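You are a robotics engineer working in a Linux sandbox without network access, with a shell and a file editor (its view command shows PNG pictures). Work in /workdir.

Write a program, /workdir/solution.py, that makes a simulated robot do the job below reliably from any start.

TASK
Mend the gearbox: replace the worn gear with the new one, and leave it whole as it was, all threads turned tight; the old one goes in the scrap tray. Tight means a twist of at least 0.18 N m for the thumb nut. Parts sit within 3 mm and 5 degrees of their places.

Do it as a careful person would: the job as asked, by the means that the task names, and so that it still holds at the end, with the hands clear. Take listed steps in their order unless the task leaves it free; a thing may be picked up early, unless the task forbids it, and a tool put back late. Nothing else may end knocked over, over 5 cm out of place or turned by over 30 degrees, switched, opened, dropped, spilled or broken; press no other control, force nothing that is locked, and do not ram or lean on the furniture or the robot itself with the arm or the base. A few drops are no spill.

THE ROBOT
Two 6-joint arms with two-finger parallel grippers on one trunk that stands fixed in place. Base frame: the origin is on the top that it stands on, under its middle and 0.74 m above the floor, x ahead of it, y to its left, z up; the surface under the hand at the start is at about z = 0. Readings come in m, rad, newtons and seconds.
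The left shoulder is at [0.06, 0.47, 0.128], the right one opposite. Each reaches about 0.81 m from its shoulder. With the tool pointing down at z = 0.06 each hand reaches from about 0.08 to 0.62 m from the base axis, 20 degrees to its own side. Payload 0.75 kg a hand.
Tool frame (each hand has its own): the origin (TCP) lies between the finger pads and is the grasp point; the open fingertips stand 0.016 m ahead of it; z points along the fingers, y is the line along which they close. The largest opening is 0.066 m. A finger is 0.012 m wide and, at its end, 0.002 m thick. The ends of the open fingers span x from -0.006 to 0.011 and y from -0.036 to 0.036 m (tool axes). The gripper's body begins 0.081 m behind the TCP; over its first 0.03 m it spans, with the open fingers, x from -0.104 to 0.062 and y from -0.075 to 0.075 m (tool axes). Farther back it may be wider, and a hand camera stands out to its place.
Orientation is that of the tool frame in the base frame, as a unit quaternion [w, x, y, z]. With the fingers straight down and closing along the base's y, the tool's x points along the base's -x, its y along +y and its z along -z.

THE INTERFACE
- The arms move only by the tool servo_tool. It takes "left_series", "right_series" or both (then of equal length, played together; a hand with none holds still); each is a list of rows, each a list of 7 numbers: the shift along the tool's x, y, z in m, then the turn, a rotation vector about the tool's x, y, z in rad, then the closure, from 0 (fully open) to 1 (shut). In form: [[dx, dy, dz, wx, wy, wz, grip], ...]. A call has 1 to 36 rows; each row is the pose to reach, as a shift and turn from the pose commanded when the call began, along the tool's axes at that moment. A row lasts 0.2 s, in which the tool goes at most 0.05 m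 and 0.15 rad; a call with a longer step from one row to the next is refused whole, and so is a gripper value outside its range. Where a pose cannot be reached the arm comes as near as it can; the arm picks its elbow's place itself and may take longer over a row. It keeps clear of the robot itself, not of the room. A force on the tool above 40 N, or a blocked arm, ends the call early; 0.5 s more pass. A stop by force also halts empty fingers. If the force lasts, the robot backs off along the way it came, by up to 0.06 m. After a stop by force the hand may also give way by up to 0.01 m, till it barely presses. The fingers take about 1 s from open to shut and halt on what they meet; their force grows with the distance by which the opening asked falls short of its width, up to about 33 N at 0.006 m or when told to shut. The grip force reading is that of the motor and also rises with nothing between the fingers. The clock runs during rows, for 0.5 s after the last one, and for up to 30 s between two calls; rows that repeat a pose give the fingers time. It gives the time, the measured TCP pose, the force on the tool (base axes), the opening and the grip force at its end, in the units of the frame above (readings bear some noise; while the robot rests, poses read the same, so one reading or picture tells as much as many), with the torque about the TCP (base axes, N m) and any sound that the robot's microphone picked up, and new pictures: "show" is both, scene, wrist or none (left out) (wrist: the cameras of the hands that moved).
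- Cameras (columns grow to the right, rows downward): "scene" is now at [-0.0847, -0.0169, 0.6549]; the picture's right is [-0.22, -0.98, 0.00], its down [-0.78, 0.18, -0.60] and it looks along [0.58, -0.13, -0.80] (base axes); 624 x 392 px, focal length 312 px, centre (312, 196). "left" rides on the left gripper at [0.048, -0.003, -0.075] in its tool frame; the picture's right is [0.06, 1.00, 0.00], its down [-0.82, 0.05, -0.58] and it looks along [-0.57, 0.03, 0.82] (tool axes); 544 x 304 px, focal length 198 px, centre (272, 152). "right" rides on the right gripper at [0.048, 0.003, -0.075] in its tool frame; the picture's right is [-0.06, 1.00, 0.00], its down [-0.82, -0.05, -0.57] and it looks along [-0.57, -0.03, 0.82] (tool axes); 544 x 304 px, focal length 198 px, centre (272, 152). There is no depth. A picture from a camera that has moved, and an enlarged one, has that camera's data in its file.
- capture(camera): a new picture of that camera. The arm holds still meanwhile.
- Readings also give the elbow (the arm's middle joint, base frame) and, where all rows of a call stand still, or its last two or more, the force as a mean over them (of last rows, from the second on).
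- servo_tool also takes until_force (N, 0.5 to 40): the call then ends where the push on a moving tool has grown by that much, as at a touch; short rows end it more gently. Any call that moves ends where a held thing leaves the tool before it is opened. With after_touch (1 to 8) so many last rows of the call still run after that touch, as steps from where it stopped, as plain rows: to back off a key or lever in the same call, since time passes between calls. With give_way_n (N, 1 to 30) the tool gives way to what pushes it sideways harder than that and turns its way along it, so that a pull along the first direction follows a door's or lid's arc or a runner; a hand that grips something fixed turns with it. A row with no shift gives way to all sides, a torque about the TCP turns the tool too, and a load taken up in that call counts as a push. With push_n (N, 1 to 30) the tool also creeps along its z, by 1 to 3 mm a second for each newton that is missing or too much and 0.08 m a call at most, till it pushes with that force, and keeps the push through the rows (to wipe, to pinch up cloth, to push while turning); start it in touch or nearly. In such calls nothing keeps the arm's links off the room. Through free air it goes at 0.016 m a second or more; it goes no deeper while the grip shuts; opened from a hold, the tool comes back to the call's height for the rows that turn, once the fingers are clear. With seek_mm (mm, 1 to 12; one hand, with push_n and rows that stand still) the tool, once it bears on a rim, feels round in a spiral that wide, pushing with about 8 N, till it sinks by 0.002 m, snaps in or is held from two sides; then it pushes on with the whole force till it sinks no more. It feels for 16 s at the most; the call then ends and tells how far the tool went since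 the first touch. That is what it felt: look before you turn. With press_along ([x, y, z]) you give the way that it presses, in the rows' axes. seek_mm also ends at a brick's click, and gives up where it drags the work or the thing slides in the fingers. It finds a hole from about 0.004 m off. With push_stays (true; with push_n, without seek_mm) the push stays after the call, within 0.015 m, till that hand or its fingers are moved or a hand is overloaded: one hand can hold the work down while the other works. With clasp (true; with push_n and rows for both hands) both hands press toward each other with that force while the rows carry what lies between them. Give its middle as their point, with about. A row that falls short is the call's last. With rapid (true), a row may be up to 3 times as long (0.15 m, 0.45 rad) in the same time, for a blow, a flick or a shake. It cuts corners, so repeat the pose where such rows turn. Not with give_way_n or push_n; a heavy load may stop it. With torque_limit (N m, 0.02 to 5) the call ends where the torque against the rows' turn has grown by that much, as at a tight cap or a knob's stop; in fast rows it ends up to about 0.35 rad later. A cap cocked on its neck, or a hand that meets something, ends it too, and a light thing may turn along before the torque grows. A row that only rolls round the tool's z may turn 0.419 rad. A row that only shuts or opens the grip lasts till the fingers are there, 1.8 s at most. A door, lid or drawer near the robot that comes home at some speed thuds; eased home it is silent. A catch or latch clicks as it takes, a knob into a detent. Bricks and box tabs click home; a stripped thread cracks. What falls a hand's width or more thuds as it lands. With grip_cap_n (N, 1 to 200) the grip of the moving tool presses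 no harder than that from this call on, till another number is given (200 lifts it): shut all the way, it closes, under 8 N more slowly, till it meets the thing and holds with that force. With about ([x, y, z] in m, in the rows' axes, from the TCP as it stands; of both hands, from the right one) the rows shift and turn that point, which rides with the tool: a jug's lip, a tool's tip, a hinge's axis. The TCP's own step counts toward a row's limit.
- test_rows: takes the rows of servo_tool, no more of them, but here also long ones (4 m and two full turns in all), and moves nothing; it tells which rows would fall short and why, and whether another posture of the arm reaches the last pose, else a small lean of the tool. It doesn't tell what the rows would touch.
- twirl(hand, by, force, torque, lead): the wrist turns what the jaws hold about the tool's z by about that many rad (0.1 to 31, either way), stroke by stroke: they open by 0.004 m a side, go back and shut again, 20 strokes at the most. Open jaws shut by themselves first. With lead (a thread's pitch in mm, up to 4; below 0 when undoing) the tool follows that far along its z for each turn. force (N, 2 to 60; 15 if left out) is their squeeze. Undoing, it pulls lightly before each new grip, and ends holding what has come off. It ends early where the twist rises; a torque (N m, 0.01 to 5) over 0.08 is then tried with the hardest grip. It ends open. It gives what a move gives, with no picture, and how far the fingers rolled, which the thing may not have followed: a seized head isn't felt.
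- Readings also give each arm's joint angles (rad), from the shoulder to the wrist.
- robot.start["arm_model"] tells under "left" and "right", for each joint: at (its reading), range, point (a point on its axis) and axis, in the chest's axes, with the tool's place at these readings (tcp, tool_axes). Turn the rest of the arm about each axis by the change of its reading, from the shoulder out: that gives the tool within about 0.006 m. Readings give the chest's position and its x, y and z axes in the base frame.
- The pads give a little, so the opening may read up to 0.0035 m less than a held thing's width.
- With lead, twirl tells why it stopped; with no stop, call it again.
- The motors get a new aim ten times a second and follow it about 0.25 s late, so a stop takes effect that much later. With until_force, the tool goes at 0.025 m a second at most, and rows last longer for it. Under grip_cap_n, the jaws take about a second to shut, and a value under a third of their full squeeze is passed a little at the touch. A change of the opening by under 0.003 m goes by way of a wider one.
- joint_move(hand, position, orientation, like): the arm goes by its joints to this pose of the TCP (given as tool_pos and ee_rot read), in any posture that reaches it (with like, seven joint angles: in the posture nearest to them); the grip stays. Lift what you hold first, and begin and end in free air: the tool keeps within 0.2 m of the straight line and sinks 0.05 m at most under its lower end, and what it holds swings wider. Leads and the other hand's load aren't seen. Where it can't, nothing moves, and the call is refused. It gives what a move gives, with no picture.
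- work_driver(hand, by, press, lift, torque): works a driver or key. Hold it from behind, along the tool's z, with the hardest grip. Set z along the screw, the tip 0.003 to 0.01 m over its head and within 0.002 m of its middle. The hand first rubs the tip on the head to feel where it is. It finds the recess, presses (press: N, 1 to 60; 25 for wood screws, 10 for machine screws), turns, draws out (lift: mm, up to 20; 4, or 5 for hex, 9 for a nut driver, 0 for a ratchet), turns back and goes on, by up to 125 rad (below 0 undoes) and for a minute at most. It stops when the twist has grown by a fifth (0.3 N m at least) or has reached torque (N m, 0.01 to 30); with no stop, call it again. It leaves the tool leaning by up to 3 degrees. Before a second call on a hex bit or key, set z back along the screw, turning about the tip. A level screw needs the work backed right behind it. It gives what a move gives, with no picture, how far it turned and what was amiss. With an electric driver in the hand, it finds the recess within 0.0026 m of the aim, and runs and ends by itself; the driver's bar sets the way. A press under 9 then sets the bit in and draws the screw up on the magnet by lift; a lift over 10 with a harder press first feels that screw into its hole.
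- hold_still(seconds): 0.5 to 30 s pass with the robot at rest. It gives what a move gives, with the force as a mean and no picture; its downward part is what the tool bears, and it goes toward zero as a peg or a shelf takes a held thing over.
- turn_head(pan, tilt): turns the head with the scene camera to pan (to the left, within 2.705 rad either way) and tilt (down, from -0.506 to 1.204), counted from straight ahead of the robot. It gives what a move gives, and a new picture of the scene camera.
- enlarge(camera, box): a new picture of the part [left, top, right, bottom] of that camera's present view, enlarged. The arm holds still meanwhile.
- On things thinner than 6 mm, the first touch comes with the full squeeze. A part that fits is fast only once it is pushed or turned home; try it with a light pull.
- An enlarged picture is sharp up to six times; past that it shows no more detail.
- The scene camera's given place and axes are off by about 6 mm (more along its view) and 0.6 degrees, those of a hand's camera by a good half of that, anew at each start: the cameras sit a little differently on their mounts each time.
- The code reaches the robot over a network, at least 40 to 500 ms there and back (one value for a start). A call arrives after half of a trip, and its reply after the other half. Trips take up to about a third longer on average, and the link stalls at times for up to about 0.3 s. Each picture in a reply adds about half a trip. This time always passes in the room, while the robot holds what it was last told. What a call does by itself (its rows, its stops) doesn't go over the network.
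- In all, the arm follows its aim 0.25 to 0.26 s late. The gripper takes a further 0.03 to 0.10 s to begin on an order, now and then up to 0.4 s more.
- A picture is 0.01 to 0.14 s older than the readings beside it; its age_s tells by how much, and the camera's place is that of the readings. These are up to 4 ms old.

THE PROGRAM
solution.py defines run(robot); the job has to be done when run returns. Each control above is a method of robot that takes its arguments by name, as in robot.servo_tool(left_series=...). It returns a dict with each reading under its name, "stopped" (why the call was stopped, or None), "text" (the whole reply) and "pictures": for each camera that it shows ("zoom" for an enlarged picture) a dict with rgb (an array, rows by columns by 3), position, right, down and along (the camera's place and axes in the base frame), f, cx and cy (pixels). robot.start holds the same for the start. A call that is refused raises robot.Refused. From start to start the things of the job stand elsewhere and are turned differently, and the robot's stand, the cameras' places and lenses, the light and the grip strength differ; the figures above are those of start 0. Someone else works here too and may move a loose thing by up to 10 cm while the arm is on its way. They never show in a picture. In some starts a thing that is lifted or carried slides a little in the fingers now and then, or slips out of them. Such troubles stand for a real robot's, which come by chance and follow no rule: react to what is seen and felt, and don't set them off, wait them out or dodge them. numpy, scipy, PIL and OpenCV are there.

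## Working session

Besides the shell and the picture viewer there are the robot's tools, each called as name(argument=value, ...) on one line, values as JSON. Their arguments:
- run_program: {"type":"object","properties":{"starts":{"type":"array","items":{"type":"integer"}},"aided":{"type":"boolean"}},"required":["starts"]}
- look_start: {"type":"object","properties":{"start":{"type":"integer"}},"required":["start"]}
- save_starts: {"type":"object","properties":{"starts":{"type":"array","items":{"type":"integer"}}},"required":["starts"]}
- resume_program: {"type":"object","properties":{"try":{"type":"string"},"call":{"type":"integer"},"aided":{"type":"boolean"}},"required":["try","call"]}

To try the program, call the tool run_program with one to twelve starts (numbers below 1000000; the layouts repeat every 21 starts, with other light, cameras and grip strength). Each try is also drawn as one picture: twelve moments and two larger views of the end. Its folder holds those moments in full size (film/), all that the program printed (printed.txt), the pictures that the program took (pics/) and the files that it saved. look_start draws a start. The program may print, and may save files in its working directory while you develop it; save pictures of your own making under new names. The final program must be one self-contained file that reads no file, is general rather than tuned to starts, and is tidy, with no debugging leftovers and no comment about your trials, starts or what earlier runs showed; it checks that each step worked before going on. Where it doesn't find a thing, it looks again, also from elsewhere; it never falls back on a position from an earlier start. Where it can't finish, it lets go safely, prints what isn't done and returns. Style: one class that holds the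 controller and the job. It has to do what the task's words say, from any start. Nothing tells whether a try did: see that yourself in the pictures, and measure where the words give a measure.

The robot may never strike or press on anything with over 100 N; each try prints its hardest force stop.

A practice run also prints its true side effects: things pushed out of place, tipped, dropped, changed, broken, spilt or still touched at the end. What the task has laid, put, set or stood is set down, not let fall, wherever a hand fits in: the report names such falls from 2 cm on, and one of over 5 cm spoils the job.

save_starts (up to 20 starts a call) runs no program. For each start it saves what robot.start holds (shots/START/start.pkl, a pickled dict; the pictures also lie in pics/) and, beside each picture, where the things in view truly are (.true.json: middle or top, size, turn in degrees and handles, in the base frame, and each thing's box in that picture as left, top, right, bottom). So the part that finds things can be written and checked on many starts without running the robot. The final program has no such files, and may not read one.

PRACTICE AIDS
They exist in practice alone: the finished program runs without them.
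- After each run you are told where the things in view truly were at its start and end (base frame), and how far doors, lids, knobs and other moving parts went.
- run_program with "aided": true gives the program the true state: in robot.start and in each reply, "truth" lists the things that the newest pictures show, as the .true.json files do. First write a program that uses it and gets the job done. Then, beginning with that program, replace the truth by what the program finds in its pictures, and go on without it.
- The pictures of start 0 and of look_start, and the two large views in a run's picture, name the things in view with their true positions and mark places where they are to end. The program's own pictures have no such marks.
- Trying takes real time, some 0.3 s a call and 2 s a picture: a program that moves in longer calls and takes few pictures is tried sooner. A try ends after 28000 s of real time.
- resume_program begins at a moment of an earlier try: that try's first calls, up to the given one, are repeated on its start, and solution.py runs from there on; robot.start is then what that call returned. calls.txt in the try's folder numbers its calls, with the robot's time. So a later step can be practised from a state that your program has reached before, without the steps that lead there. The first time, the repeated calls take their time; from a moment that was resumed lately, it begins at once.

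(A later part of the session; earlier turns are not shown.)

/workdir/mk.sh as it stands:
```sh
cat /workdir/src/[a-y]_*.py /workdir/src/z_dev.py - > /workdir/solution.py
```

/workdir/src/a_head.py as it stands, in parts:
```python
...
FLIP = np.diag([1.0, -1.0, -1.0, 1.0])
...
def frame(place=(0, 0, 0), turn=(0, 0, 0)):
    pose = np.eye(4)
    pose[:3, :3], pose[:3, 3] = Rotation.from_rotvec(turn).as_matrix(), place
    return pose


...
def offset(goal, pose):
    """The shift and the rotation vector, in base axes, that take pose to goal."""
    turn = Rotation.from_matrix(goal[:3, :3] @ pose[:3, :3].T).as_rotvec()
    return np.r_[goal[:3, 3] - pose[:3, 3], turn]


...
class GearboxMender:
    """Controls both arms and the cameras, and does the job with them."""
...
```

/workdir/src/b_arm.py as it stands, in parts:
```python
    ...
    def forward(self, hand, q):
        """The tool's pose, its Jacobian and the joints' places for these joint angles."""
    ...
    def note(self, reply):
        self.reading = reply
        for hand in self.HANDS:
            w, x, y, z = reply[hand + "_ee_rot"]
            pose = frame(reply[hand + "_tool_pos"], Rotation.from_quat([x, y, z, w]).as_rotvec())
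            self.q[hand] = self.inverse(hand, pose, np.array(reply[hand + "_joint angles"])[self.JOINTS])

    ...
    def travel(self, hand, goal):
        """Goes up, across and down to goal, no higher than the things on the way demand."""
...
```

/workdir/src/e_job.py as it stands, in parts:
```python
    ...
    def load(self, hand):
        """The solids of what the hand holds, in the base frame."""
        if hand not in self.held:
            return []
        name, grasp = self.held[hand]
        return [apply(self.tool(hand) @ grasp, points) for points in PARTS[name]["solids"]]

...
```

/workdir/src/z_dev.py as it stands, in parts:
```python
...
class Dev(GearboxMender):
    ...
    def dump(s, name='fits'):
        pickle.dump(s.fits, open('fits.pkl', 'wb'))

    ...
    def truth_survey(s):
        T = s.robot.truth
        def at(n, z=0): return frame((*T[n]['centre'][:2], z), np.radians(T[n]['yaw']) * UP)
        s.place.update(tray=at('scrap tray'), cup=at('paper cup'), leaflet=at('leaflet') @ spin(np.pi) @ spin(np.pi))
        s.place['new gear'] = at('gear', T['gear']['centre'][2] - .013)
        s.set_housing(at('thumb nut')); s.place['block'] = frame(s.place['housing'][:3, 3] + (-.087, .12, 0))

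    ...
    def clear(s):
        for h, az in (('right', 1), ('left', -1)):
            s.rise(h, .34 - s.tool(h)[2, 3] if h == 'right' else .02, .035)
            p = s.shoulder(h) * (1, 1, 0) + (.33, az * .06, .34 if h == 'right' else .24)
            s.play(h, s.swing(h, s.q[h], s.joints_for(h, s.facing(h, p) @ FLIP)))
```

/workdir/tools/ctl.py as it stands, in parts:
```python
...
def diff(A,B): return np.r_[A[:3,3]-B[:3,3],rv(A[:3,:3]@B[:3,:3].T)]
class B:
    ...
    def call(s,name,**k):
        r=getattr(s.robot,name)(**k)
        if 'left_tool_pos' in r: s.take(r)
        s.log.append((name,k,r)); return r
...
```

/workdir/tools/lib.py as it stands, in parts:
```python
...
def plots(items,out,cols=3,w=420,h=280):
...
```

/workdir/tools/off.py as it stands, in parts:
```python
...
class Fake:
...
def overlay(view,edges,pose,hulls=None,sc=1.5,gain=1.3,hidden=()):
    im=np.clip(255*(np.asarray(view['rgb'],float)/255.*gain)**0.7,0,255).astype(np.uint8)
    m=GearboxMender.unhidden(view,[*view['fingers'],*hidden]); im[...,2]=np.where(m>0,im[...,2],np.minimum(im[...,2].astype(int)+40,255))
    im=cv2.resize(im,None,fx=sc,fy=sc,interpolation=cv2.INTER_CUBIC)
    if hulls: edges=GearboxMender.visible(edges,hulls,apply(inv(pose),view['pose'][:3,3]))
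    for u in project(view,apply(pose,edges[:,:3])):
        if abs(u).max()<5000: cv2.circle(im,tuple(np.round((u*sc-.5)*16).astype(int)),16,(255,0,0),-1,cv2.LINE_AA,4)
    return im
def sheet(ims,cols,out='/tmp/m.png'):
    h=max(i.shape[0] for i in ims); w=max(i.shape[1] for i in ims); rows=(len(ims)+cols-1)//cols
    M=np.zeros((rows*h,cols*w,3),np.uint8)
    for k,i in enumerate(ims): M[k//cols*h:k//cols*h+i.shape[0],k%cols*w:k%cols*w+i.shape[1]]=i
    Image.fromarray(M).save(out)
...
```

run_program(starts=[0,101,202], aided=true)

```text
start 0: the program crashed; ended at 153 s after 102 calls; force stops 0; side effects: drive nut is still touched; picture: runs/012_start0/film.png
truly, at the start (base frame, m): gear middle [0.204, 0.034, 0.013], turned -172.0 degrees; gear cover middle [0.389, 0.049, 0.035], turned 135.0 degrees; thumb nut middle [0.389, 0.049, 0.066], turned 135.0 degrees; scrap tray top [0.541, -0.136, 0.004], turned 118.0 degrees; paper cup middle [0.279, -0.039, 0.056], turned 120.0 degrees; leaflet middle [0.202, -0.226, 0.133], turned 136.0 degrees; drive housing middle [0.418, 0.02, 0.036], turned 135.0 degrees; scrap tray middle [0.541, -0.136, 0.014], turned 118.0 degrees
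truly, at the end (base frame, m): gear middle [0.204, 0.034, 0.013], turned -172.0 degrees; gear cover middle [0.39, 0.047, 0.035], turned 135.0 degrees; thumb nut middle [0.388, 0.048, 0.088], turned 94.0 degrees; scrap tray top [0.541, -0.136, 0.004], turned 118.0 degrees; drive housing middle [0.419, 0.018, 0.036], turned 135.0 degrees; paper cup middle [0.279, -0.039, 0.056], turned 120.0 degrees; scrap tray middle [0.541, -0.136, 0.014], turned 118.0 degrees; leaflet middle [0.202, -0.226, 0.133], turned 136.0 degrees
9  0.  ]
#41 t63    roll 2.9 2.888 gap 0.0244 F [0.8, -0.9, -0.1] T [0.06, 0.13, 0.0] at [ 0.3   0.33 81.03]
#47 t71    settle 4 [ 0.16 -0.53 -0.47] [ 0.13 -0.12 -0.11]
#49 t76    roll 2.9 2.892 gap 0.0246 F [-1.3, 2.7, 3.7] T [0.02, 0.21, -0.01] at [ 0.36  0.25 79.42]
#52 t80    fit housing [-1.12  0.12 -0.5 ] [ 0.26 -0.63 -0.25] 0.77
#58 t87    settle 4 [ 0.94 -0.47  1.55] [ 0.21 -0.14  0.36]
#60 t92    roll 2.9 2.887 gap 0.0245 F [0.8, -0.7, 0.7] T [-0.02, 0.08, -0.03] at [-0.04  1.16 81.34]
#66 t101    settle 4 [ 0.64 -0.66  0.55] [-0.23  0.37  0.03]
#68 t106    roll 2.9 2.891 gap 0.0245 F [0.4, -0.3, 0.3] T [-0.14, -0.08, -0.06] at [-3.06  2.56 81.6 ]
#74 t115    settle 4 [ 0.02 -0.26 -1.86] [ 0.13  0.38 -0.  ]
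#76 t120    roll 2.9 2.885 gap 0.0245 F [1.4, -2.6, 0.4] T [-0.06, 0.06, -0.08] at [ 0.02  1.37 80.73]
#82 t129    settle 4 [ 0.81 -0.95 -1.86] [-0.01  0.3  -0.11]
#84 t134    roll 2.9 2.897 gap 0.0248 F [-1.5, -0.9, 0.6] T [0.07, 0.04, -0.02] at [-0.89  1.31 81.05]
      truth thumb nut [0.39, 0.047, 0.072] 96.0 0
      truth gear cover [0.39, 0.047, 0.035] 135.0 0
#87 t138 KEEP unscrewed
#87 t138 PICK thumb nut
#90 t140    fit housing [0.42 0.09 1.11] [-0.27  1.3   0.96] 0.75
#90 t140    fit thumb nut [-0.15 -0.13  6.85] [0.02 0.05 2.95] 0.47
#92 t143    fit housing [-1.04  1.03 -0.42] [ 0.96 -0.75 -0.08] 0.81
#96 t148    settle 4 [-0.57  0.09 -1.86] [-0.16  0.25  0.08]
#97 t148    fit housing [-0.31 -0.16  0.4 ] [-0.2   0.1  -0.06] 0.82
#99 t150    settle 2 [-0.04 -0.35  1.75] [-0.17  0.32  0.03]
#102 t153    fit thumb nut held [ 1.82 -0.1  -1.55] [ 0.07 -0.14  0.02] 0.47
#102 t153    fit thumb nut held [-0.83 -0.57 -5.33] [-0.77  5.58  2.24] 0.49
Traceback (most recent call last):
  File "solution.py", line 916, in run
    s.say('PICK', name); s.pick('left', name); s.tell('drive housing')
                         ~~~~~~^^^^^^^^^^^^^^
  File "solution.py", line 690, in pick
    self.see_grasp(hand)
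    ~~~~~~~~~~~~~~^^^^^^
  File "solution.py", line 862, in see_grasp
    super().see_grasp(hand, view); g = s.held[hand][1]
    ~~~~~~~~~~~~~~~~~^^^^^^^^^^^^
  File "solution.py", line 640, in see_grasp
    raise RuntimeError(f"the {name} does not sit well in the fingers")
RuntimeError: the thumb nut does not sit well in the fingers

start 101: the program crashed; ended at 153 s after 103 calls; force stops 0; side effects: drive nut is still touched; picture: runs/012_start101/film.png
truly, at the start (base frame, m): gear middle [0.267, 0.212, 0.02], turned -47.0 degrees; gear cover middle [0.389, 0.049, 0.035], turned 135.0 degrees; thumb nut middle [0.389, 0.049, 0.066], turned 135.0 degrees; scrap tray top [0.549, -0.146, 0.004], turned 120.0 degrees; paper cup middle [0.279, -0.039, 0.056], turned 120.0 degrees; leaflet middle [0.184, -0.22, 0.133], turned 136.0 degrees; drive housing middle [0.418, 0.02, 0.036], turned 135.0 degrees; scrap tray middle [0.549, -0.146, 0.014], turned 120.0 degrees
truly, at the end (base frame, m): gear middle [0.267, 0.212, 0.02], turned -47.0 degrees; blue double gear middle [0.389, 0.047, 0.036], turned 136.0 degrees; gear cover middle [0.389, 0.047, 0.035], turned 136.0 degrees; thumb nut middle [0.389, 0.047, 0.088], turned 98.0 degrees; scrap tray top [0.549, -0.146, 0.004], turned 120.0 degrees; drive housing middle [0.419, 0.018, 0.036], turned 136.0 degrees; paper cup middle [0.279, -0.039, 0.056], turned 120.0 degrees; scrap tray middle [0.549, -0.146, 0.014], turned 120.0 degrees; leaflet middle [0.184, -0.22, 0.133], turned 136.0 degrees
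0.58 -0.14]
#40 t61    roll 2.9 2.886 gap 0.025 F [-0.2, 0.9, -0.4] T [-0.03, 0.15, -0.05] at [ 0.74  0.35 80.66]
#46 t70    settle 4 [-0.57 -0.21  0.84] [ 0.13 -0.87 -0.  ]
#48 t74    roll 2.9 2.881 gap 0.0248 F [1.0, -2.0, -0.3] T [0.06, -0.01, -0.03] at [-0.15  1.04 80.77]
#51 t78    fit housing [-1.26  0.51 -0.28] [ 0.27 -0.27  0.25] 0.83
#57 t85    settle 4 [-0.99  0.87 -0.39] [0.08 0.36 0.3 ]
#59 t90    roll 2.9 2.89 gap 0.0247 F [1.3, -1.1, -0.2] T [-0.09, 0.06, -0.01] at [ 1.64  0.19 80.34]
#65 t99    settle 4 [0.01 0.05 1.13] [-0.23 -0.17  0.1 ]
#67 t104    roll 2.9 2.888 gap 0.0247 F [0.1, 1.3, -0.3] T [-0.09, 0.14, -0.01] at [ 2.22  0.22 83.12]
#73 t112    settle 4 [ 0.72 -0.55  2.14] [-0.27 -0.28  0.25]
#75 t117    roll 2.9 2.891 gap 0.0245 F [2.0, -2.4, 0.3] T [-0.07, -0.05, -0.03] at [-1.68  2.41 84.79]
#81 t126    settle 4 [ 0.07 -1.11 -0.78] [-0.45  0.63  0.22]
#83 t131    roll 2.9 2.889 gap 0.0244 F [-1.1, 2.0, 2.7] T [0.04, 0.01, -0.05] at [-1.62  1.96 81.69]
      truth thumb nut [0.389, 0.047, 0.072] 100.0 0
      truth gear cover [0.389, 0.047, 0.035] 136.0 0
#86 t135 KEEP unscrewed
#86 t135 PICK thumb nut
#89 t138    fit housing [ 1.47  3.14 -0.02] [-1.19  0.36  0.41] 0.63
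#89 t138    fit thumb nut [-0.21 -0.54  7.52] [-0.03 -0.09  5.74] 0.3
#91 t140    fit housing [-2.57 -1.42  0.12] [ 0.49 -0.18 -0.1 ] 0.63
#95 t145    settle 4 [-0.38  0.71 -3.25] [0.2  0.53 0.04]
#96 t145    fit housing [ 0.04 -0.07 -0.11] [ 0.27 -0.01  0.01] 0.8
#100 t149    settle 4 [-1.37  1.69  4.63] [0.13 0.3  0.21]
#103 t152    fit thumb nut held [ 1.64 -0.25 -1.16] [-0.33  0.16  0.19] 0.5
#103 t152    fit thumb nut held [-1.89 -0.32 -5.95] [ 1.1   7.28 -0.07] 0.49
Traceback (most recent call last):
  File "solution.py", line 916, in run
    s.say('PICK', name); s.pick('left', name); s.tell('drive housing')
                         ~~~~~~^^^^^^^^^^^^^^
  File "solution.py", line 690, in pick
    self.see_grasp(hand)
    ~~~~~~~~~~~~~~^^^^^^
  File "solution.py", line 862, in see_grasp
    super().see_grasp(hand, view); g = s.held[hand][1]
    ~~~~~~~~~~~~~~~~~^^^^^^^^^^^^
  File "solution.py", line 640, in see_grasp
    raise RuntimeError(f"the {name} does not sit well in the fingers")
RuntimeError: the thumb nut does not sit well in the fingers

start 202: the program crashed; ended at 211 s after 145 calls; force stops 0; side effects: drive double is still touched; picture: runs/012_start202/film.png
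truly, at the start (base frame, m): gear middle [0.488, 0.042, 0.013], turned -129.0 degrees; gear cover middle [0.354, 0.014, 0.035], turned 135.0 degrees; thumb nut middle [0.354, 0.014, 0.066], turned 135.0 degrees; scrap tray top [0.54, -0.19, 0.004], turned 168.0 degrees; paper cup middle [0.244, -0.074, 0.056], turned 120.0 degrees; drive housing middle [0.383, -0.015, 0.036], turned 135.0 degrees; leaflet middle [0.132, -0.245, 0.133], turned 148.0 degrees; scrap tray middle [0.54, -0.19, 0.014], turned 168.0 degrees
truly, at the end (base frame, m): brass pinion middle [0.376, -0.012, 0.039], turned 140.0 degrees; gear middle [0.488, 0.042, 0.013], turned -129.0 degrees; blue double gear middle [0.351, 0.013, 0.097], turned 132.0 degrees; gear cover middle [0.125, 0.093, 0.023], turned 102.0 degrees; thumb nut middle [0.363, 0.132, 0.008], turned 84.0 degrees; worn gear middle [0.327, 0.035, 0.031], turned 137.0 degrees; scrap tray top [0.54, -0.19, 0.004], turned 168.0 degrees; drive housing middle [0.382, -0.017, 0.036], turned 136.0 degrees; paper cup middle [0.244, -0.074, 0.056], turned 120.0 degrees; scrap tray middle [0.54, -0.19, 0.014], turned 168.0 degrees; leaflet middle [0.132, -0.245, 0.133], turned 148.0 degrees
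49    fit thumb nut held [-0.29 -0.29  0.2 ] [0.25 0.21 0.2 ] 0.34
#101 t149    fit thumb nut held [-0.21 -0.66  1.56] [-1.21  5.61  2.65] 0.59
#101 t149    grasp thumb nut [-1.97  0.9  16.3 ] axis [ 6.01 -1.71] gap 0.0239
      truth drive housing [0.382, -0.017, 0.036] 136.0 0
#101 t149 spot thumb nut [380. 140.   0.]
#106 t158 parked [380.86 139.08   0.  ]
#106 t158 KEEP thumb
#106 t158 PICK cover
#109 t162    fit housing [0.86 1.46 1.58] [-0.88  0.84 -0.06] 0.8
#109 t162    fit cover [ 0.03 -0.    0.03] [ 0.05 -0.08  0.01] 0.84
#111 t165    fit housing [ 0.77 -0.59 -1.07] [ 0.06 -0.26  0.05] 0.81
#115 t169    settle 4 [ 0.92 -0.93 -0.1 ] [-0.35  0.28  0.04]
#116 t169    fit housing [0.26 0.14 0.94] [ 0.02  0.03 -0.12] 0.83
#120 t174    settle 4 [-1.17 -0.84 -0.7 ] [-0.84  0.52 -0.16]
#123 t178    fit cover held [ 0.28 -0.88 -0.22] [ 0.06  0.03 -0.11] 0.94
#123 t178    grasp cover [ 0.12  0.84 44.47] axis [-0.16 -0.91] gap 0.0574
      truth drive housing [0.382, -0.017, 0.036] 136.0 0
#123 t178 spot cover [140. 100.   0.]
#128 t189 parked [142.09  98.36   0.  ]
#128 t189 KEEP cover
#128 t189 PICK double gear
#131 t194    fit housing [0.89 0.02 2.3 ] [0.12 0.85 0.02] 0.6
#131 t194    fit double gear [ 0.06  0.07 -2.09] [ 0.01 -0.06 -0.13] 0.49
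#133 t196    fit housing [-0.1  -0.54 -1.48] [-0.1  -0.23  0.02] 0.66
#137 t201    settle 4 [ 0.66 -0.15 -4.61] [ 0.08 -0.5   0.02]
#138 t201    fit housing [-0.18  0.22  0.21] [-0.18  0.12 -0.08] 0.62
#142 t205    settle 4 [-0.29 -0.92  2.34] [-0.09  0.24  0.01]
#145 t210    fit double gear held [ 0.15 -0.27 -0.  ] [-0.52  0.06 -3.31] 0.45
#145 t210    fit double gear held [-0.13 -0.35 -1.03] [ 0.61  0.08 -3.21] 0.46
Traceback (most recent call last):
  File "solution.py", line 916, in run
    s.say('PICK', name); s.pick('left', name); s.tell('drive housing')
                         ~~~~~~^^^^^^^^^^^^^^
  File "solution.py", line 690, in pick
    self.see_grasp(hand)
    ~~~~~~~~~~~~~~^^^^^^
  File "solution.py", line 862, in see_grasp
    super().see_grasp(hand, view); g = s.held[hand][1]
    ~~~~~~~~~~~~~~~~~^^^^^^^^^^^^
  File "solution.py", line 640, in see_grasp
    raise RuntimeError(f"the {name} does not sit well in the fingers")
RuntimeError: the double gear does not sit well in the fingers
```

```bash
cd /workdir && cat >> tools/off.py <<'E'
def getfits(run):
    F=pickle.load(open(f'/workdir/runs/{run}/fits.pkl','rb'))
    for f in F:
        v=f['view']; v['rgb']=v['rgb'].astype(np.float32); v['tone']=np.log(v['rgb'].mean(2)+12)
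    return F
def show(f,sc=1,pose=None,gain=1.3,edges=None):
    im=overlay(f['view'],f['edges'] if edges is None else edges,f['pose'] if pose is None else pose,f['hulls'],sc,gain,f['hidden']).copy()
    cv2.putText(im,f"#{f['n']} {f['tag']} {f['share']:.2f}",(5,15),0,.5,(0,255,0),1,cv2.LINE_AA); return im
E
cat > tools/sf.py <<'E'
exec(open('/workdir/tools/off.py').read())
# usage: sf.py cols scale run:call[:k] ...
ims=[];C={}
for a in sys.argv[3:]:
    run,n,*k=a.split(':'); F=C.setdefault(run,None) or getfits(run); C[run]=F
    ims.append(show([f for f in F if f['n']==int(n)][int(k[0]) if k else -1],float(sys.argv[2])))
sheet(ims,int(sys.argv[1]))
E
python3 tools/sf.py 2 1.2 012_start0:102:0 012_start202:101 012_start101:89:1 012_start202:131:1 012_start202:145:0 012_start202:138
```

```text
(no output)
```

View /tmp/m.png

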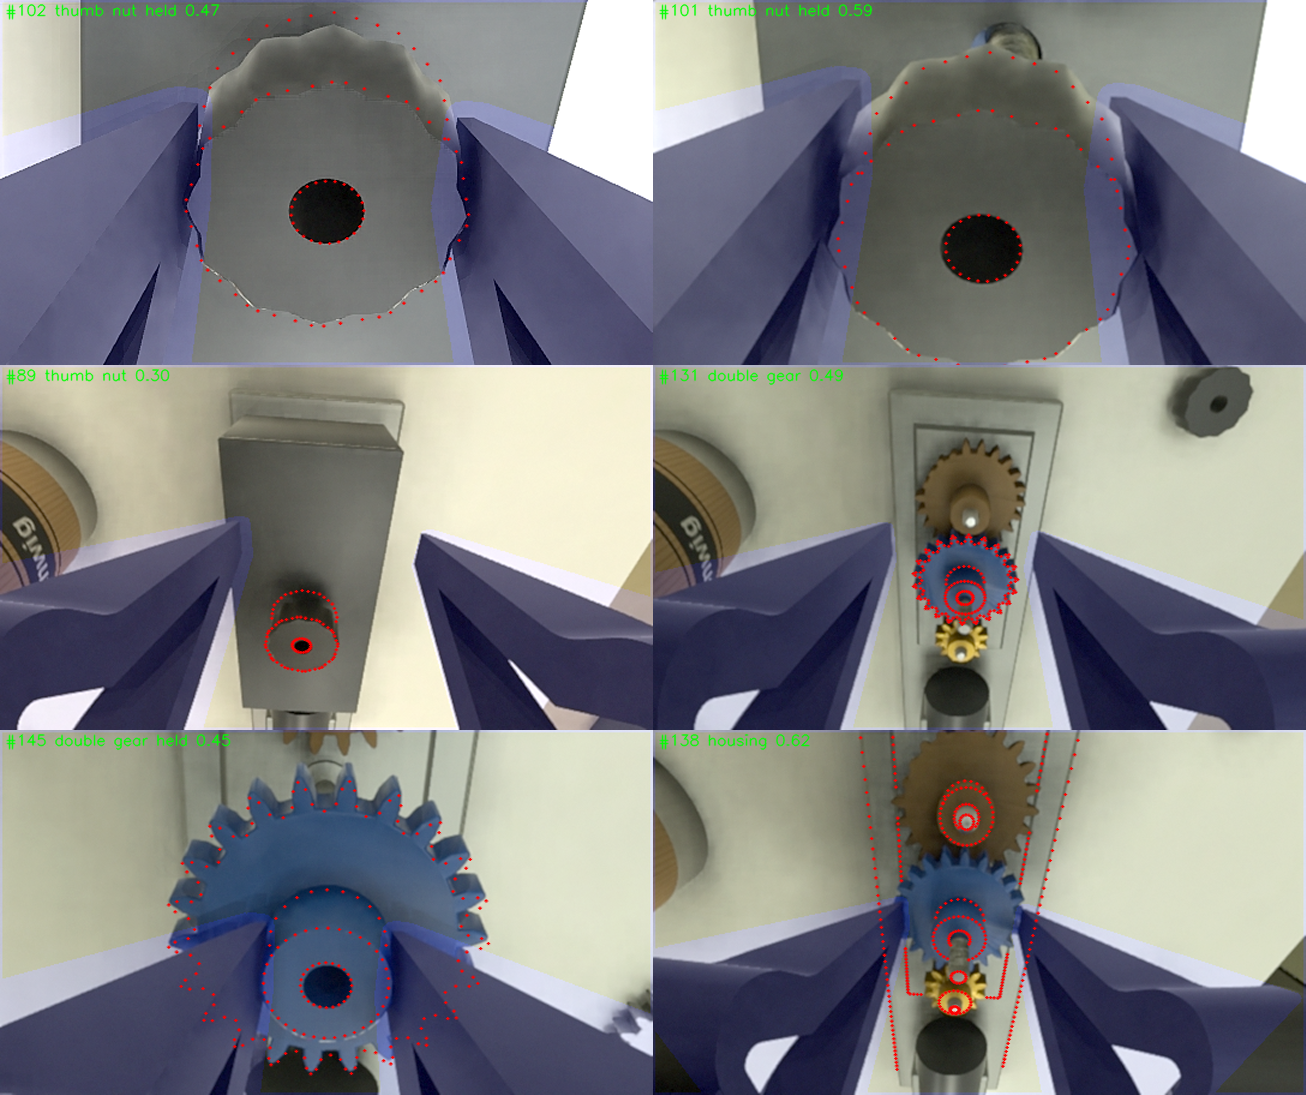

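```bash
cd /workdir && sh mk.sh <<'E'

def run(robot):
    s = Dev(robot); h='left'; rng=np.random.default_rng(1); log=[]
    s.clear(); s.truth_survey()
    s.travel(h, s.place['housing'] @ frame((0, 0, 0.13)) @ FLIP)
    q0=s.q[h].copy(); aim=q0.copy()
    def go(new, n=1, hold=0):
        nonlocal aim
        o=inv(s.forward(h,aim)[0]); rows=[[*offset(o@s.forward(h,aim+(new-aim)*(i+1)/n)[0],np.eye(4)).tolist(),0] for i in range(n)]
        s.note(s.robot.servo_tool(left_series=rows+rows[-1:]*hold)); aim=new; log.append((aim.copy(),s.q[h].copy(),n,hold,s.reading['time_s']))
    sc=np.array([1,1,1,.6,.6,1])
    for rep in range(2):
        for sgn in (1,-1):
            for i in range(14): go(aim+sgn*.004*sc*(1,1,-1,1,1,1))
    for i in range(40):
        go(q0+rng.uniform(-1,1,6)*.035*sc, n=(1,3)[i%2])
        if i%4<2: go(aim)
    for i in range(30): go(aim+np.r_[0,0,0,rng.uniform(-1,1,3)*.008])
    pickle.dump(log,open('ctl.pkl','wb'))
E
```

```text
(no output)
```

run_program(starts=[0,202], aided=true)

```text
start 0: the program ran to its end; ended at 138 s after 151 calls; force stops 0; side effects: none; picture: runs/013_start0/film.png
truly, at the start (base frame, m): gear middle [0.204, 0.034, 0.013], turned -172.0 degrees; gear cover middle [0.389, 0.049, 0.035], turned 135.0 degrees; thumb nut middle [0.389, 0.049, 0.066], turned 135.0 degrees; scrap tray top [0.541, -0.136, 0.004], turned 118.0 degrees; paper cup middle [0.279, -0.039, 0.056], turned 120.0 degrees; leaflet middle [0.202, -0.226, 0.133], turned 136.0 degrees; drive housing middle [0.418, 0.02, 0.036], turned 135.0 degrees; scrap tray middle [0.541, -0.136, 0.014], turned 118.0 degrees
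truly, at the end (base frame, m): gear middle [0.204, 0.034, 0.013], turned -172.0 degrees; gear cover middle [0.389, 0.049, 0.035], turned 135.0 degrees; thumb nut middle [0.389, 0.049, 0.066], turned 135.0 degrees; scrap tray top [0.541, -0.136, 0.004], turned 118.0 degrees; drive housing middle [0.418, 0.02, 0.036], turned 135.0 degrees; paper cup middle [0.279, -0.039, 0.056], turned 120.0 degrees; scrap tray middle [0.541, -0.136, 0.014], turned 118.0 degrees; leaflet middle [0.202, -0.226, 0.133], turned 136.0 degrees

start 202: the program ran to its end; ended at 136 s after 151 calls; force stops 0; side effects: none; picture: runs/013_start202/film.png
truly, at the start (base frame, m): gear middle [0.488, 0.042, 0.013], turned -129.0 degrees; gear cover middle [0.354, 0.014, 0.035], turned 135.0 degrees; thumb nut middle [0.354, 0.014, 0.066], turned 135.0 degrees; scrap tray top [0.54, -0.19, 0.004], turned 168.0 degrees; paper cup middle [0.244, -0.074, 0.056], turned 120.0 degrees; drive housing middle [0.383, -0.015, 0.036], turned 135.0 degrees; leaflet middle [0.132, -0.245, 0.133], turned 148.0 degrees; scrap tray middle [0.54, -0.19, 0.014], turned 168.0 degrees
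truly, at the end (base frame, m): gear middle [0.488, 0.042, 0.013], turned -129.0 degrees; gear cover middle [0.354, 0.014, 0.035], turned 135.0 degrees; thumb nut middle [0.354, 0.014, 0.066], turned 135.0 degrees; scrap tray top [0.54, -0.19, 0.004], turned 168.0 degrees; drive housing middle [0.383, -0.015, 0.036], turned 135.0 degrees; paper cup middle [0.244, -0.074, 0.056], turned 120.0 degrees; scrap tray middle [0.54, -0.19, 0.014], turned 168.0 degrees; leaflet middle [0.132, -0.245, 0.133], turned 148.0 degrees
```

```bash
cd /workdir && cat > /tmp/an.py <<'E'
import sys; sys.path.insert(0,'tools')
from lib import *
it=[]
for S in (0,202):
    L=pickle.load(open(f'runs/013_start{S}/ctl.pkl','rb')); A=np.array([l[0] for l in L])*1e3; Q=np.array([l[1] for l in L])*1e3
    for j in (0,1,2,3,4): it.append((f'{S} j{j} lag vs aim',[(A[:56,j]-A[0,j],(A-Q)[:56,j])]))
    for j in (0,1,2,3,4):
        dq=np.diff(Q[:,j]); i=np.arange(56,116); n=np.array([l[2] for l in L]); hold=np.abs(np.diff(A[:,0]))<1e-9
        it.append((f'{S} j{j} lag vs dq',[(dq[k-1],(A-Q)[k,j],0) for k in (i[(n[i]==1)&~hold[i-1]],i[n[i]==3])]))
    print('drift on hold',np.round(np.abs(np.diff(Q,axis=0))[55:115][hold[55:115]].mean(0),2))
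    print(np.round(np.c_[np.diff(A,axis=0)[-30:,3:],np.diff(Q,axis=0)[-30:]],1)[:14])
plots(it,'/tmp/m.png',5,300,220)
E
python3 /tmp/an.py
```

```text
drift on hold [0.63 1.51 2.4  1.35 2.09 0.79]
[[ -6.1  -2.2  -6.5   1.    0.9   2.6  -5.4  -0.5  -8. ]
 [  1.6  -3.8  -3.8   0.4   0.7   3.1   0.   -3.8   0.4]
 [ -3.4  -6.4   3.9   0.1   2.1  -4.1  -1.4  -8.6   0.1]
 [  2.4   1.7  -7.5   0.2   0.3   3.2   0.5   5.5   0.2]
 [ -1.1   3.   -5.5   0.5  -0.7   1.2  -1.3  -2.3 -10.2]
 [ -1.8  -7.7  -6.7  -1.1   2.6  -2.1   2.4   0.2 -11.9]
 [ -4.5  -1.4  -0.6   2.3  -1.    1.8 -10.7  -3.9   2.3]
 [  6.2  -2.9  -7.7   0.6   0.9  -0.6   5.   -7.7  -3.8]
 [  5.2  -7.   -6.5   0.    1.1  -0.2   6.7  -9.2  -8.9]
 [  7.4   4.1  -2.6  -0.1   0.3  -0.8   5.4   2.1  -1.9]
 [ -5.9  -1.8  -2.6  -0.5  -1.2   2.3  -0.9   1.7  -3.2]
 [  6.   -1.3  -6.7   0.7  -0.9   2.   -2.7  -1.9   0.8]
 [  6.8   2.   -6.1  -0.5   3.8  -7.1  12.3   5.7 -14. ]
 [ -6.2  -0.5  -6.5   0.7  -0.5   0.6  -4.3   4.4   0.8]]
drift on hold [0.62 1.33 2.3  1.02 2.27 0.92]
[[ -6.1  -2.2  -6.5  -0.1   2.   -0.5   1.1   0.2  -1.9]
 [  1.6  -3.8  -3.8   0.5   0.2  11.7  -1.8 -10.7  -6.7]
 [ -3.4  -6.4   3.9  -0.9   5.3  -3.4  -1.2  -3.6  -2.8]
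 [  2.4   1.7  -7.5  -0.    0.8  -1.1  -0.1   0.3  -4.5]
 [ -1.1   3.   -5.5   1.1   0.7  -0.5  -1.6   8.2  -3.5]
 [ -1.8  -7.7  -6.7  -0.7  -1.3   2.3   1.4  -9.4  -5.1]
 [ -4.5  -1.4  -0.6   0.2   1.4  -2.2  -0.2  -6.4  -6.1]
 [  6.2  -2.9  -7.7   0.    0.1   1.8  -6.2  -0.3  -4.6]
 [  5.2  -7.   -6.5  -0.4   4.2  -8.5  10.9  -0.7  -6.4]
 [  7.4   4.1  -2.6   0.5  -1.6   5.5   3.3  -6.1  -2.1]
 [ -5.9  -1.8  -2.6   0.2  -1.7   3.8  -2.9  -2.6  -4.3]
 [  6.   -1.3  -6.7  -0.3  -0.4   1.    4.3  -1.2  -4.7]
 [  6.8   2.   -6.1   0.1   3.3  -0.9   3.7  -0.1  -6.2]
 [ -6.2  -0.5  -6.5  -0.2  -0.    3.4   0.9   5.6  -5.5]]
```

View /tmp/m.png

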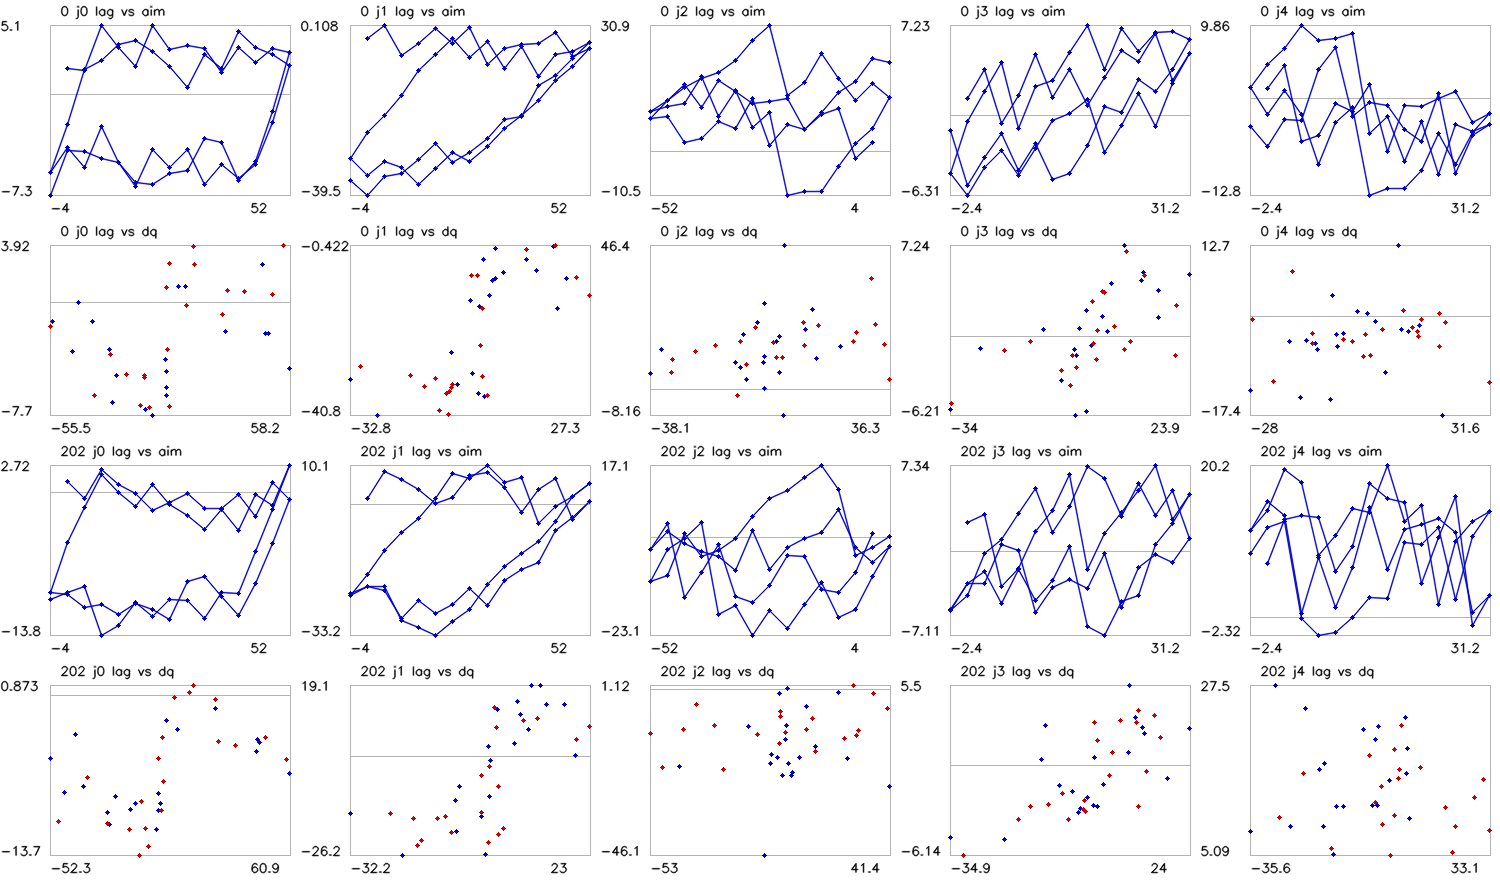

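```bash
cd /workdir && cat > /tmp/an2.py <<'E'
exec(open('/workdir/tools/off.py').read())
L=pickle.load(open(f'runs/008_start0/log.pkl','rb')); rb=Fake(pickle.load(open(f'runs/008_start0/start.pkl','rb'))); m=GearboxMender(rb)
D=[]
for n,k,r in L:
    if 'left_tool_pos' in r:
        m.note(r); raw=np.array(r['left_joint angles'])[m.JOINTS]; D.append((m.q['left']-raw)*1e3)
D=np.array(D); print(D[5:25].round(1)); print(D.std(0))
print(L[10][2]['text'])
E
python3 /tmp/an2.py; sed -n 5,12p runs/013_start0/calls.txt | cut -c1-250
```

```text
[[ 0.  -0.4 -1.9 -1.7  4.1  1.7]
 [-1.   3.  -4.4  1.1  4.5  0.3]
 [ 0.5 -0.6 -2.1 -1.2  1.9 -0. ]
 [-0.2 -0.7  0.1 -1.4 -0.6  0.3]
 [ 0.2 -0.2 -1.8 -2.4  2.4 -0.6]
 [ 0.1 -0.9 -0.6  0.8 -0.3  0.5]
 [ 0.4 -0.4 -0.5  1.   2.  -0. ]
 [-0.1 -0.8 -0.4  1.7  0.1 -0.6]
 [ 0.9 -0.6  0.4  0.   0.6  1.2]
 [ 0.2 -1.8  3.2 -0.6 -2.6 -0.2]
 [ 0.3 -0.5 -0.6  1.1 -0.2  0. ]
 [-0.9 -0.6 -0.1  1.1  0.3  0.7]
 [-0.   1.3 -3.2  0.3  4.2  0.3]
 [ 0.4  2.1 -4.  -0.9  3.1  1. ]
 [ 1.   0.3 -1.6 -2.2  0.4  0.3]
 [-0.1  0.4 -0.  -0.9 -0.7 -0.3]
 [-0.1 -0.7 -0.2 -0.9 -0.5  0.3]
 [-0.5 -0.8 -1.  -0.2  1.3 -1.4]
 [ 0.6 -0.2  1.1 -1.2 -0.3 -0.2]
 [ 0.7 -0.5 -2.6 -0.4  2.2  1.2]]
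[0.6197 1.0232 1.527  1.116  1.4737 1.0064]
time_s: 7.5
left_tool_pos: [0.3628, 0.0705, 0.1347]
left_ee_rot: [-0.001, 0.379, 0.925, 0.0]
left_ft_force: [2.5, -2.9, 0.5]
left_torque: [-0.01, 0.01, 0.01]
left_finger_gap: 0.0659
left_grip_force: 0.1
left_joint angles: [0.923, 0.525, 0.0, 1.122, 0.0, 1.494, 0.143]
left_elbow: [0.183, 0.3087, 0.3578]
right_tool_pos: [0.3372, -0.0958, 0.2186]
right_ee_rot: [-0.008, 0.001, 1.0, -0.01]
right_ft_force: [-0.3, 0.2, 0.3]
right_torque: [0.02, 0.01, -0.03]
right_finger_gap: 0.066
right_grip_force: 0.0
right_joint angles: [0.932, 0.405, 0.0, 1.04, 0.002, 1.723, 0.934]
right_elbow: [0.1643, -0.3341, 0.3787]
left joints allow a turn about the tool's z of: [3.142, -2.793]
chest position: [-0.0, 0.0001, 0.1277]
chest axes: [[1.0, 0.0, 0.0], [0.0, 1.0, 0.0], [0.0, 0.0, 1.0]]
head pan, tilt: [-0.22, 0.934]
5 15.4 s servo_tool
6 16.2 s servo_tool
7 17.0 s servo_tool
8 17.8 s servo_tool
9 18.7 s servo_tool
10 19.5 s servo_tool
11 20.3 s servo_tool
12 21.1 s servo_tool
```

```bash
cd /workdir && cat > /tmp/an.py <<'E'
exec(open('/workdir/tools/off.py').read())
m=GearboxMender(Fake(pickle.load(open(f'runs/008_start0/start.pkl','rb'))))
L=pickle.load(open(f'runs/013_start0/ctl.pkl','rb')); A=np.array([l[0] for l in L]); Q=np.array([l[1] for l in L])
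print(A[0])
for i in list(range(0,30))+list(range(116,130)):
    print(i,((Q[i]-Q[0])*1e3).round(1),((A[i]-Q[i])*1e3).round(1),(offset(m.forward('left',A[i])[0],m.forward('left',Q[i])[0])*1e3).round(1))
E
python3 /tmp/an.py
```

```text
[ 0.9148  0.695   0.873  -0.0119  1.5919  0.1279]
0 [0. 0. 0. 0. 0. 0.] [ 2.  -3.1  2.4  1.4  1.4  1.9] [-1.5 -0.2  1.  -0.3  1.4  0. ]
1 [ 4.2  0.8 -0.1  0.1 -0.6  4.2] [ 1.8  0.1 -1.5  3.7  4.4  1.7] [-1.7 -0.6  0.4  0.1  4.7  0. ]
2 [  4.9  11.9 -16.1   6.8  11.9   2.3] [ 5.1 -7.  10.5 -0.6 -5.7  7.7] [-2.6 -0.9  0.7 -1.4 -2.1  2.5]
3 [ 10.5  13.  -18.7   6.9  13.4   7.9] [ 3.5 -4.1  9.1  1.6 -4.9  6. ] [-2.2 -0.7 -0.5 -0.9  1.2  2.6]
4 [ 15.9  13.6 -19.1   6.1  11.6  15.9] [ 2.1 -0.7  5.5  4.9 -0.6  2. ] [-2.2 -0.5 -1.2  0.4  6.4 -0. ]
5 [ 16.9  21.1 -24.2  11.9  15.1  17. ] [ 5.1 -4.2  6.6  1.5 -1.7  5. ] [-3.  -1.1  0.3 -0.2  1.5 -0.1]
6 [ 22.6  21.3 -23.3  12.1  13.9  22.8] [ 3.3 -0.4  1.6  3.7  1.9  3.2] [-2.4 -0.9 -0.3  0.4  4.7 -0.1]
7 [ 26.4  33.9 -38.5  17.4  25.2  25.8] [ 3.6 -9.  12.9  0.8 -7.   4.1] [-2.3 -0.4  1.  -2.8 -1.3  0.5]
8 [ 30.5  34.3 -35.2  17.5  21.4  30. ] [ 3.4 -5.4  5.6  3.  -0.9  3.9] [-2.5 -0.7  1.2 -2.2  2.   0.5]
9 [ 36.3  37.4 -41.   17.8  24.   35.8] [ 1.7 -4.5  7.4  5.2 -1.1  2.2] [-2.3 -0.2  0.3 -1.5  5.2  0.5]
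10 [ 38.5  41.2 -40.9  21.   25.3  38.1] [ 3.4 -4.3  3.3  4.3  0.   3.9] [-2.6 -1.1  1.3 -3.1  2.9  0.4]
11 [ 43.6  42.6 -43.8  21.2  26.8  43.1] [ 2.4 -1.7  2.2  6.5  1.   2.8] [-2.5 -1.   0.3 -2.4  6.1  0.4]
12 [ 46.6  52.  -54.2  27.4  33.3  46.3] [ 3.4 -7.1  8.6  2.8 -3.2  3.6] [-2.5 -0.6  1.3 -2.9  1.2  0.3]
13 [ 50.9  54.4 -57.8  27.6  34.6  50.7] [ 3.1 -5.5  8.2  5.  -2.   3.3] [-2.8 -0.6  0.6 -2.1  4.4  0.2]
14 [ 51.1  54.5 -58.1  27.6  34.7  50.9] [-1.2 -9.6 12.5  2.6 -4.5 -1. ] [-0.7  1.2  1.5 -2.9  1.2  0.3]
15 [ 50.8  53.6 -57.4  28.7  36.5  50.6] [ -4.8 -12.7  15.8  -0.9  -8.8  -4.7] [ 1.6  2.5  2.2 -4.4 -3.9  0.3]
16 [ 48.2  54.3 -55.5  23.6  30.   48.6] [ -6.2 -17.4  17.9   1.8  -4.6  -6.7] [ 1.1  3.6  4.1 -4.6 -0.8 -0.4]
17 [ 41.4  53.8 -53.   23.8  32.6  43.7] [ -3.4 -20.9  19.4  -0.8  -9.6  -5.7] [ 0.7  2.4  5.5 -8.8 -6.9 -2.2]
18 [ 37.2  52.8 -51.9  23.5  32.5  36.8] [ -3.2 -23.9  22.3  -2.9 -12.   -2.9] [  0.9   2.7   6.2  -9.4 -10.2   0.5]
19 [ 35.4  53.  -52.8  16.8  30.2  34.9] [ -5.5 -28.1  27.1   1.3 -12.   -5. ] [  0.7   3.6   7.1 -11.5  -6.4   0.6]
20 [ 31.7  52.7 -52.5  15.6  28.6  31.1] [ -5.7 -31.8  30.9   0.2 -12.8  -5.2] [  0.7   4.3   7.9 -11.3  -7.8   0.6]
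21 [ 28.5  46.5 -31.3  13.8  14.6  27.9] [ -6.6 -29.6  13.7  -0.4  -1.2  -5.9] [  1.7   3.7  11.9 -13.7 -10.3   0.6]
22 [ 24.3  46.1 -30.5  13.6  14.2  24.5] [ -6.4 -33.2  16.9  -2.6  -3.2  -6.5] [  1.9   4.1  12.9 -14.3 -13.5  -0.2]
23 [ 18.9  45.9 -33.5  13.3  17.4  19. ] [ -4.9 -37.   23.9  -4.7  -8.8  -5.1] [  1.4   4.1  12.8 -14.8 -16.8  -0.2]
24 [ 12.3  38.1 -23.4   8.9   8.2  12.4] [ -2.3 -33.2  17.8  -2.8  -2.   -2.4] [ -0.2   3.2  12.6 -12.3 -12.6  -0.1]
25 [ 11.2  32.6 -14.1   7.9   2.7  11.4] [ -5.3 -31.7  12.5  -4.1   1.1  -5.4] [  1.5   4.   13.3 -12.  -14.1  -0.2]
26 [  5.8  31.9 -14.2   7.7   3.4   5.9] [ -3.8 -35.   16.6  -6.3  -2.1  -3.9] [  1.1   4.   13.9 -12.4 -17.3  -0.2]
27 [ 3.6 23.8 -7.   3.6 -2.6  3. ] [ -5.6 -30.9  13.3  -4.6   1.6  -5. ] [  1.5   4.5  12.6  -9.8 -13.3   0.6]
28 [ 4.1 21.8 -3.3  1.9 -3.3  3.5] [ -2.2 -24.9   5.7  -0.5   4.6  -1.5] [ -0.1   2.2  11.7 -11.3  -9.2   0.7]
29 [ 4.1 21.7 -3.6  1.9 -2.9  3.5] [  1.8 -20.8   2.    1.9   6.7   2.5] [ -2.    0.3  10.6 -10.8  -5.9   0.7]
116 [ 26.8  16.1   6.6   9.1  17.9 -39.3] [ 3.  -2.5 11.8 -1.7 -2.8 -2.7] [-2.1  0.8 -2.1  6.2  2.6 -5.7]
117 [ 27.1  16.8   9.7   9.1  14.2 -38.9] [ 2.6 -3.1  8.7 -0.1 -2.9 -6.8] [-1.8  0.1 -0.9  2.   1.8 -9.4]
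118 [ 27.2  18.9   5.6   7.6   5.5 -38.9] [ 2.5 -5.2 12.8 -2.1 -0.7 -3. ] [-2.2  1.4 -0.9  6.7  2.5 -5.6]
119 [ 27.4  19.2   8.7   8.1  11.  -38.7] [  2.3  -5.5   9.7  -0.1  -4.5 -10.7] [ -1.6   0.1   0.1  -0.5   0.2 -13. ]
120 [ 28.   18.4  10.    6.9   8.8 -48.9] [ 1.8 -4.8  8.4 -0.   0.8 -6. ] [-1.8  0.9  0.1  3.4  2.9 -7.7]
121 [ 26.8  21.1   7.9   9.2   8.9 -60.8] [ 2.9 -7.4 10.5 -4.2 -7.1 -0.8] [-0.9  0.1  0.8 -0.8 -5.7 -3.9]
122 [ 29.1  20.    9.7  -1.5   5.  -58.4] [ 0.6 -6.4  8.7  2.  -4.5 -3.7] [-1.   0.2  0.8 -3.   0.5 -4.3]
123 [ 29.7  20.9   9.1   3.5  -2.7 -62.3] [ 0.  -7.3  9.3  3.2  0.3 -7.5] [-1.6  1.1  1.2 -0.2  4.2 -7.4]
124 [ 29.8  22.    8.9  10.1 -11.9 -71.2] [-0.  -8.4  9.5  1.7  2.4 -5.1] [-1.6  1.7  1.7  1.8  3.6 -5. ]
125 [ 29.7  22.3   8.2  15.5  -9.8 -73.1] [ 0.  -8.6 10.2  3.7  4.4 -5.8] [-2.3  1.8  1.7  2.5  6.7 -5.7]
126 [ 29.2  21.1  10.5  14.6  -8.2 -76.3] [ 0.6 -7.4  7.9 -1.3  0.9 -5.2] [-1.   1.3  1.6  1.8  0.  -5.7]
127 [ 29.9  20.1  12.5  12.  -10.  -75.5] [ -0.2  -6.5   5.9   7.4   1.5 -12.6] [ -1.9   0.3   1.7  -3.9   7.  -12.2]
128 [ 29.4  23.9   5.3  24.2  -4.4 -89.6] [  0.3 -10.3  13.1   1.9  -2.2  -4.7] [-1.7  1.3  1.7 -0.8  2.1 -5. ]
129 [ 30.1  23.5   6.   19.9   0.1 -88.8] [ -0.4  -9.8  12.4   0.1  -7.2 -12. ] [ -0.4   0.9   1.5  -4.1  -2.2 -11.6]
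```

```bash
cd /workdir && sh mk.sh <<'E'

def run(robot):
    s = Dev(robot); h='left'; rng=np.random.default_rng(1); log=[]
    s.clear(); s.truth_survey()
    s.travel(h, s.place['housing'] @ frame((0, 0, 0.10)) @ FLIP)
    q0=s.q[h].copy(); aim=q0.copy()
    def go(new, kick=0, hold=0):
        nonlocal aim
        o=inv(s.forward(h,aim)[0]); qs=([new+[0,0,0,0,0,kick]] if kick else [])+[new]*(1+hold)
        rows=[[*offset(o@s.forward(h,q)[0],np.eye(4)).tolist(),0] for q in qs]
        s.note(s.robot.servo_tool(left_series=rows)); aim=new; log.append((aim.copy(),s.q[h].copy(),kick,np.array(s.reading['left_joint angles'])[s.JOINTS]))
    for kick in (0,.03,.08):
        for sgn in (1,-1):
            for i in range(10): go(aim+sgn*np.array([0,0,0,.002,.002,0]),kick)
    for kick in (.04,):
        for i in range(25): go(q0+np.r_[0,0,0,rng.uniform(-1,1,2)*.008,0],kick)
        for sgn in (1,-1,1):
            for i in range(12): go(aim+sgn*.004*np.array([1,1,-1,0,0,0]),kick)
    pickle.dump(log,open('ctl.pkl','wb'))
E
```

```text
(no output)
```

run_program(starts=[0], aided=true)

```text
start 0: the program ran to its end; ended at 132 s after 126 calls; force stops 0; side effects: drive nut is still touched; picture: runs/014_start0/film.png
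truly, at the start (base frame, m): gear middle [0.204, 0.034, 0.013], turned -172.0 degrees; gear cover middle [0.389, 0.049, 0.035], turned 135.0 degrees; thumb nut middle [0.389, 0.049, 0.066], turned 135.0 degrees; scrap tray top [0.541, -0.136, 0.004], turned 118.0 degrees; paper cup middle [0.279, -0.039, 0.056], turned 120.0 degrees; leaflet middle [0.202, -0.226, 0.133], turned 136.0 degrees; drive housing middle [0.418, 0.02, 0.036], turned 135.0 degrees; scrap tray middle [0.541, -0.136, 0.014], turned 118.0 degrees
truly, at the end (base frame, m): gear middle [0.204, 0.034, 0.013], turned -172.0 degrees; gear cover middle [0.389, 0.049, 0.035], turned 135.0 degrees; thumb nut middle [0.389, 0.049, 0.066], turned 135.0 degrees; scrap tray top [0.541, -0.136, 0.004], turned 118.0 degrees; drive housing middle [0.418, 0.02, 0.036], turned 135.0 degrees; paper cup middle [0.279, -0.039, 0.056], turned 120.0 degrees; scrap tray middle [0.541, -0.136, 0.014], turned 118.0 degrees; leaflet middle [0.202, -0.226, 0.133], turned 136.0 degrees
```

```bash
cd /workdir && cat > /tmp/an.py <<'E'
exec(open('/workdir/tools/off.py').read())
sys.path.insert(0,'tools'); from lib import plots
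m=GearboxMender(Fake(pickle.load(open(f'runs/008_start0/start.pkl','rb'))))
L=pickle.load(open(f'runs/014_start0/ctl.pkl','rb')); A=np.array([l[0] for l in L]); Q=np.array([l[1] for l in L]); R=np.array([l[3] for l in L])
it=[]; i=np.arange(len(A))
for j in range(5): it.append((f'j{j}',[(i,(A-A[0])[:,j]*1e3),(i,(R-A[0])[:,j]*1e3)]))
P=np.array([m.forward('left',a)[0][:3,3] for a in A])*1e3; X=np.array([m.forward('left',a)[0][:3,3] for a in Q])*1e3
for j in range(3): it.append(('xyz'[j],[(i[:85],(P-P[0])[:85,j]),(i[:85],(X-X[0])[:85,j])]))
plots(it,'/tmp/m.png',2,700,220)
E
python3 /tmp/an.py
```

```text
(no output)
```

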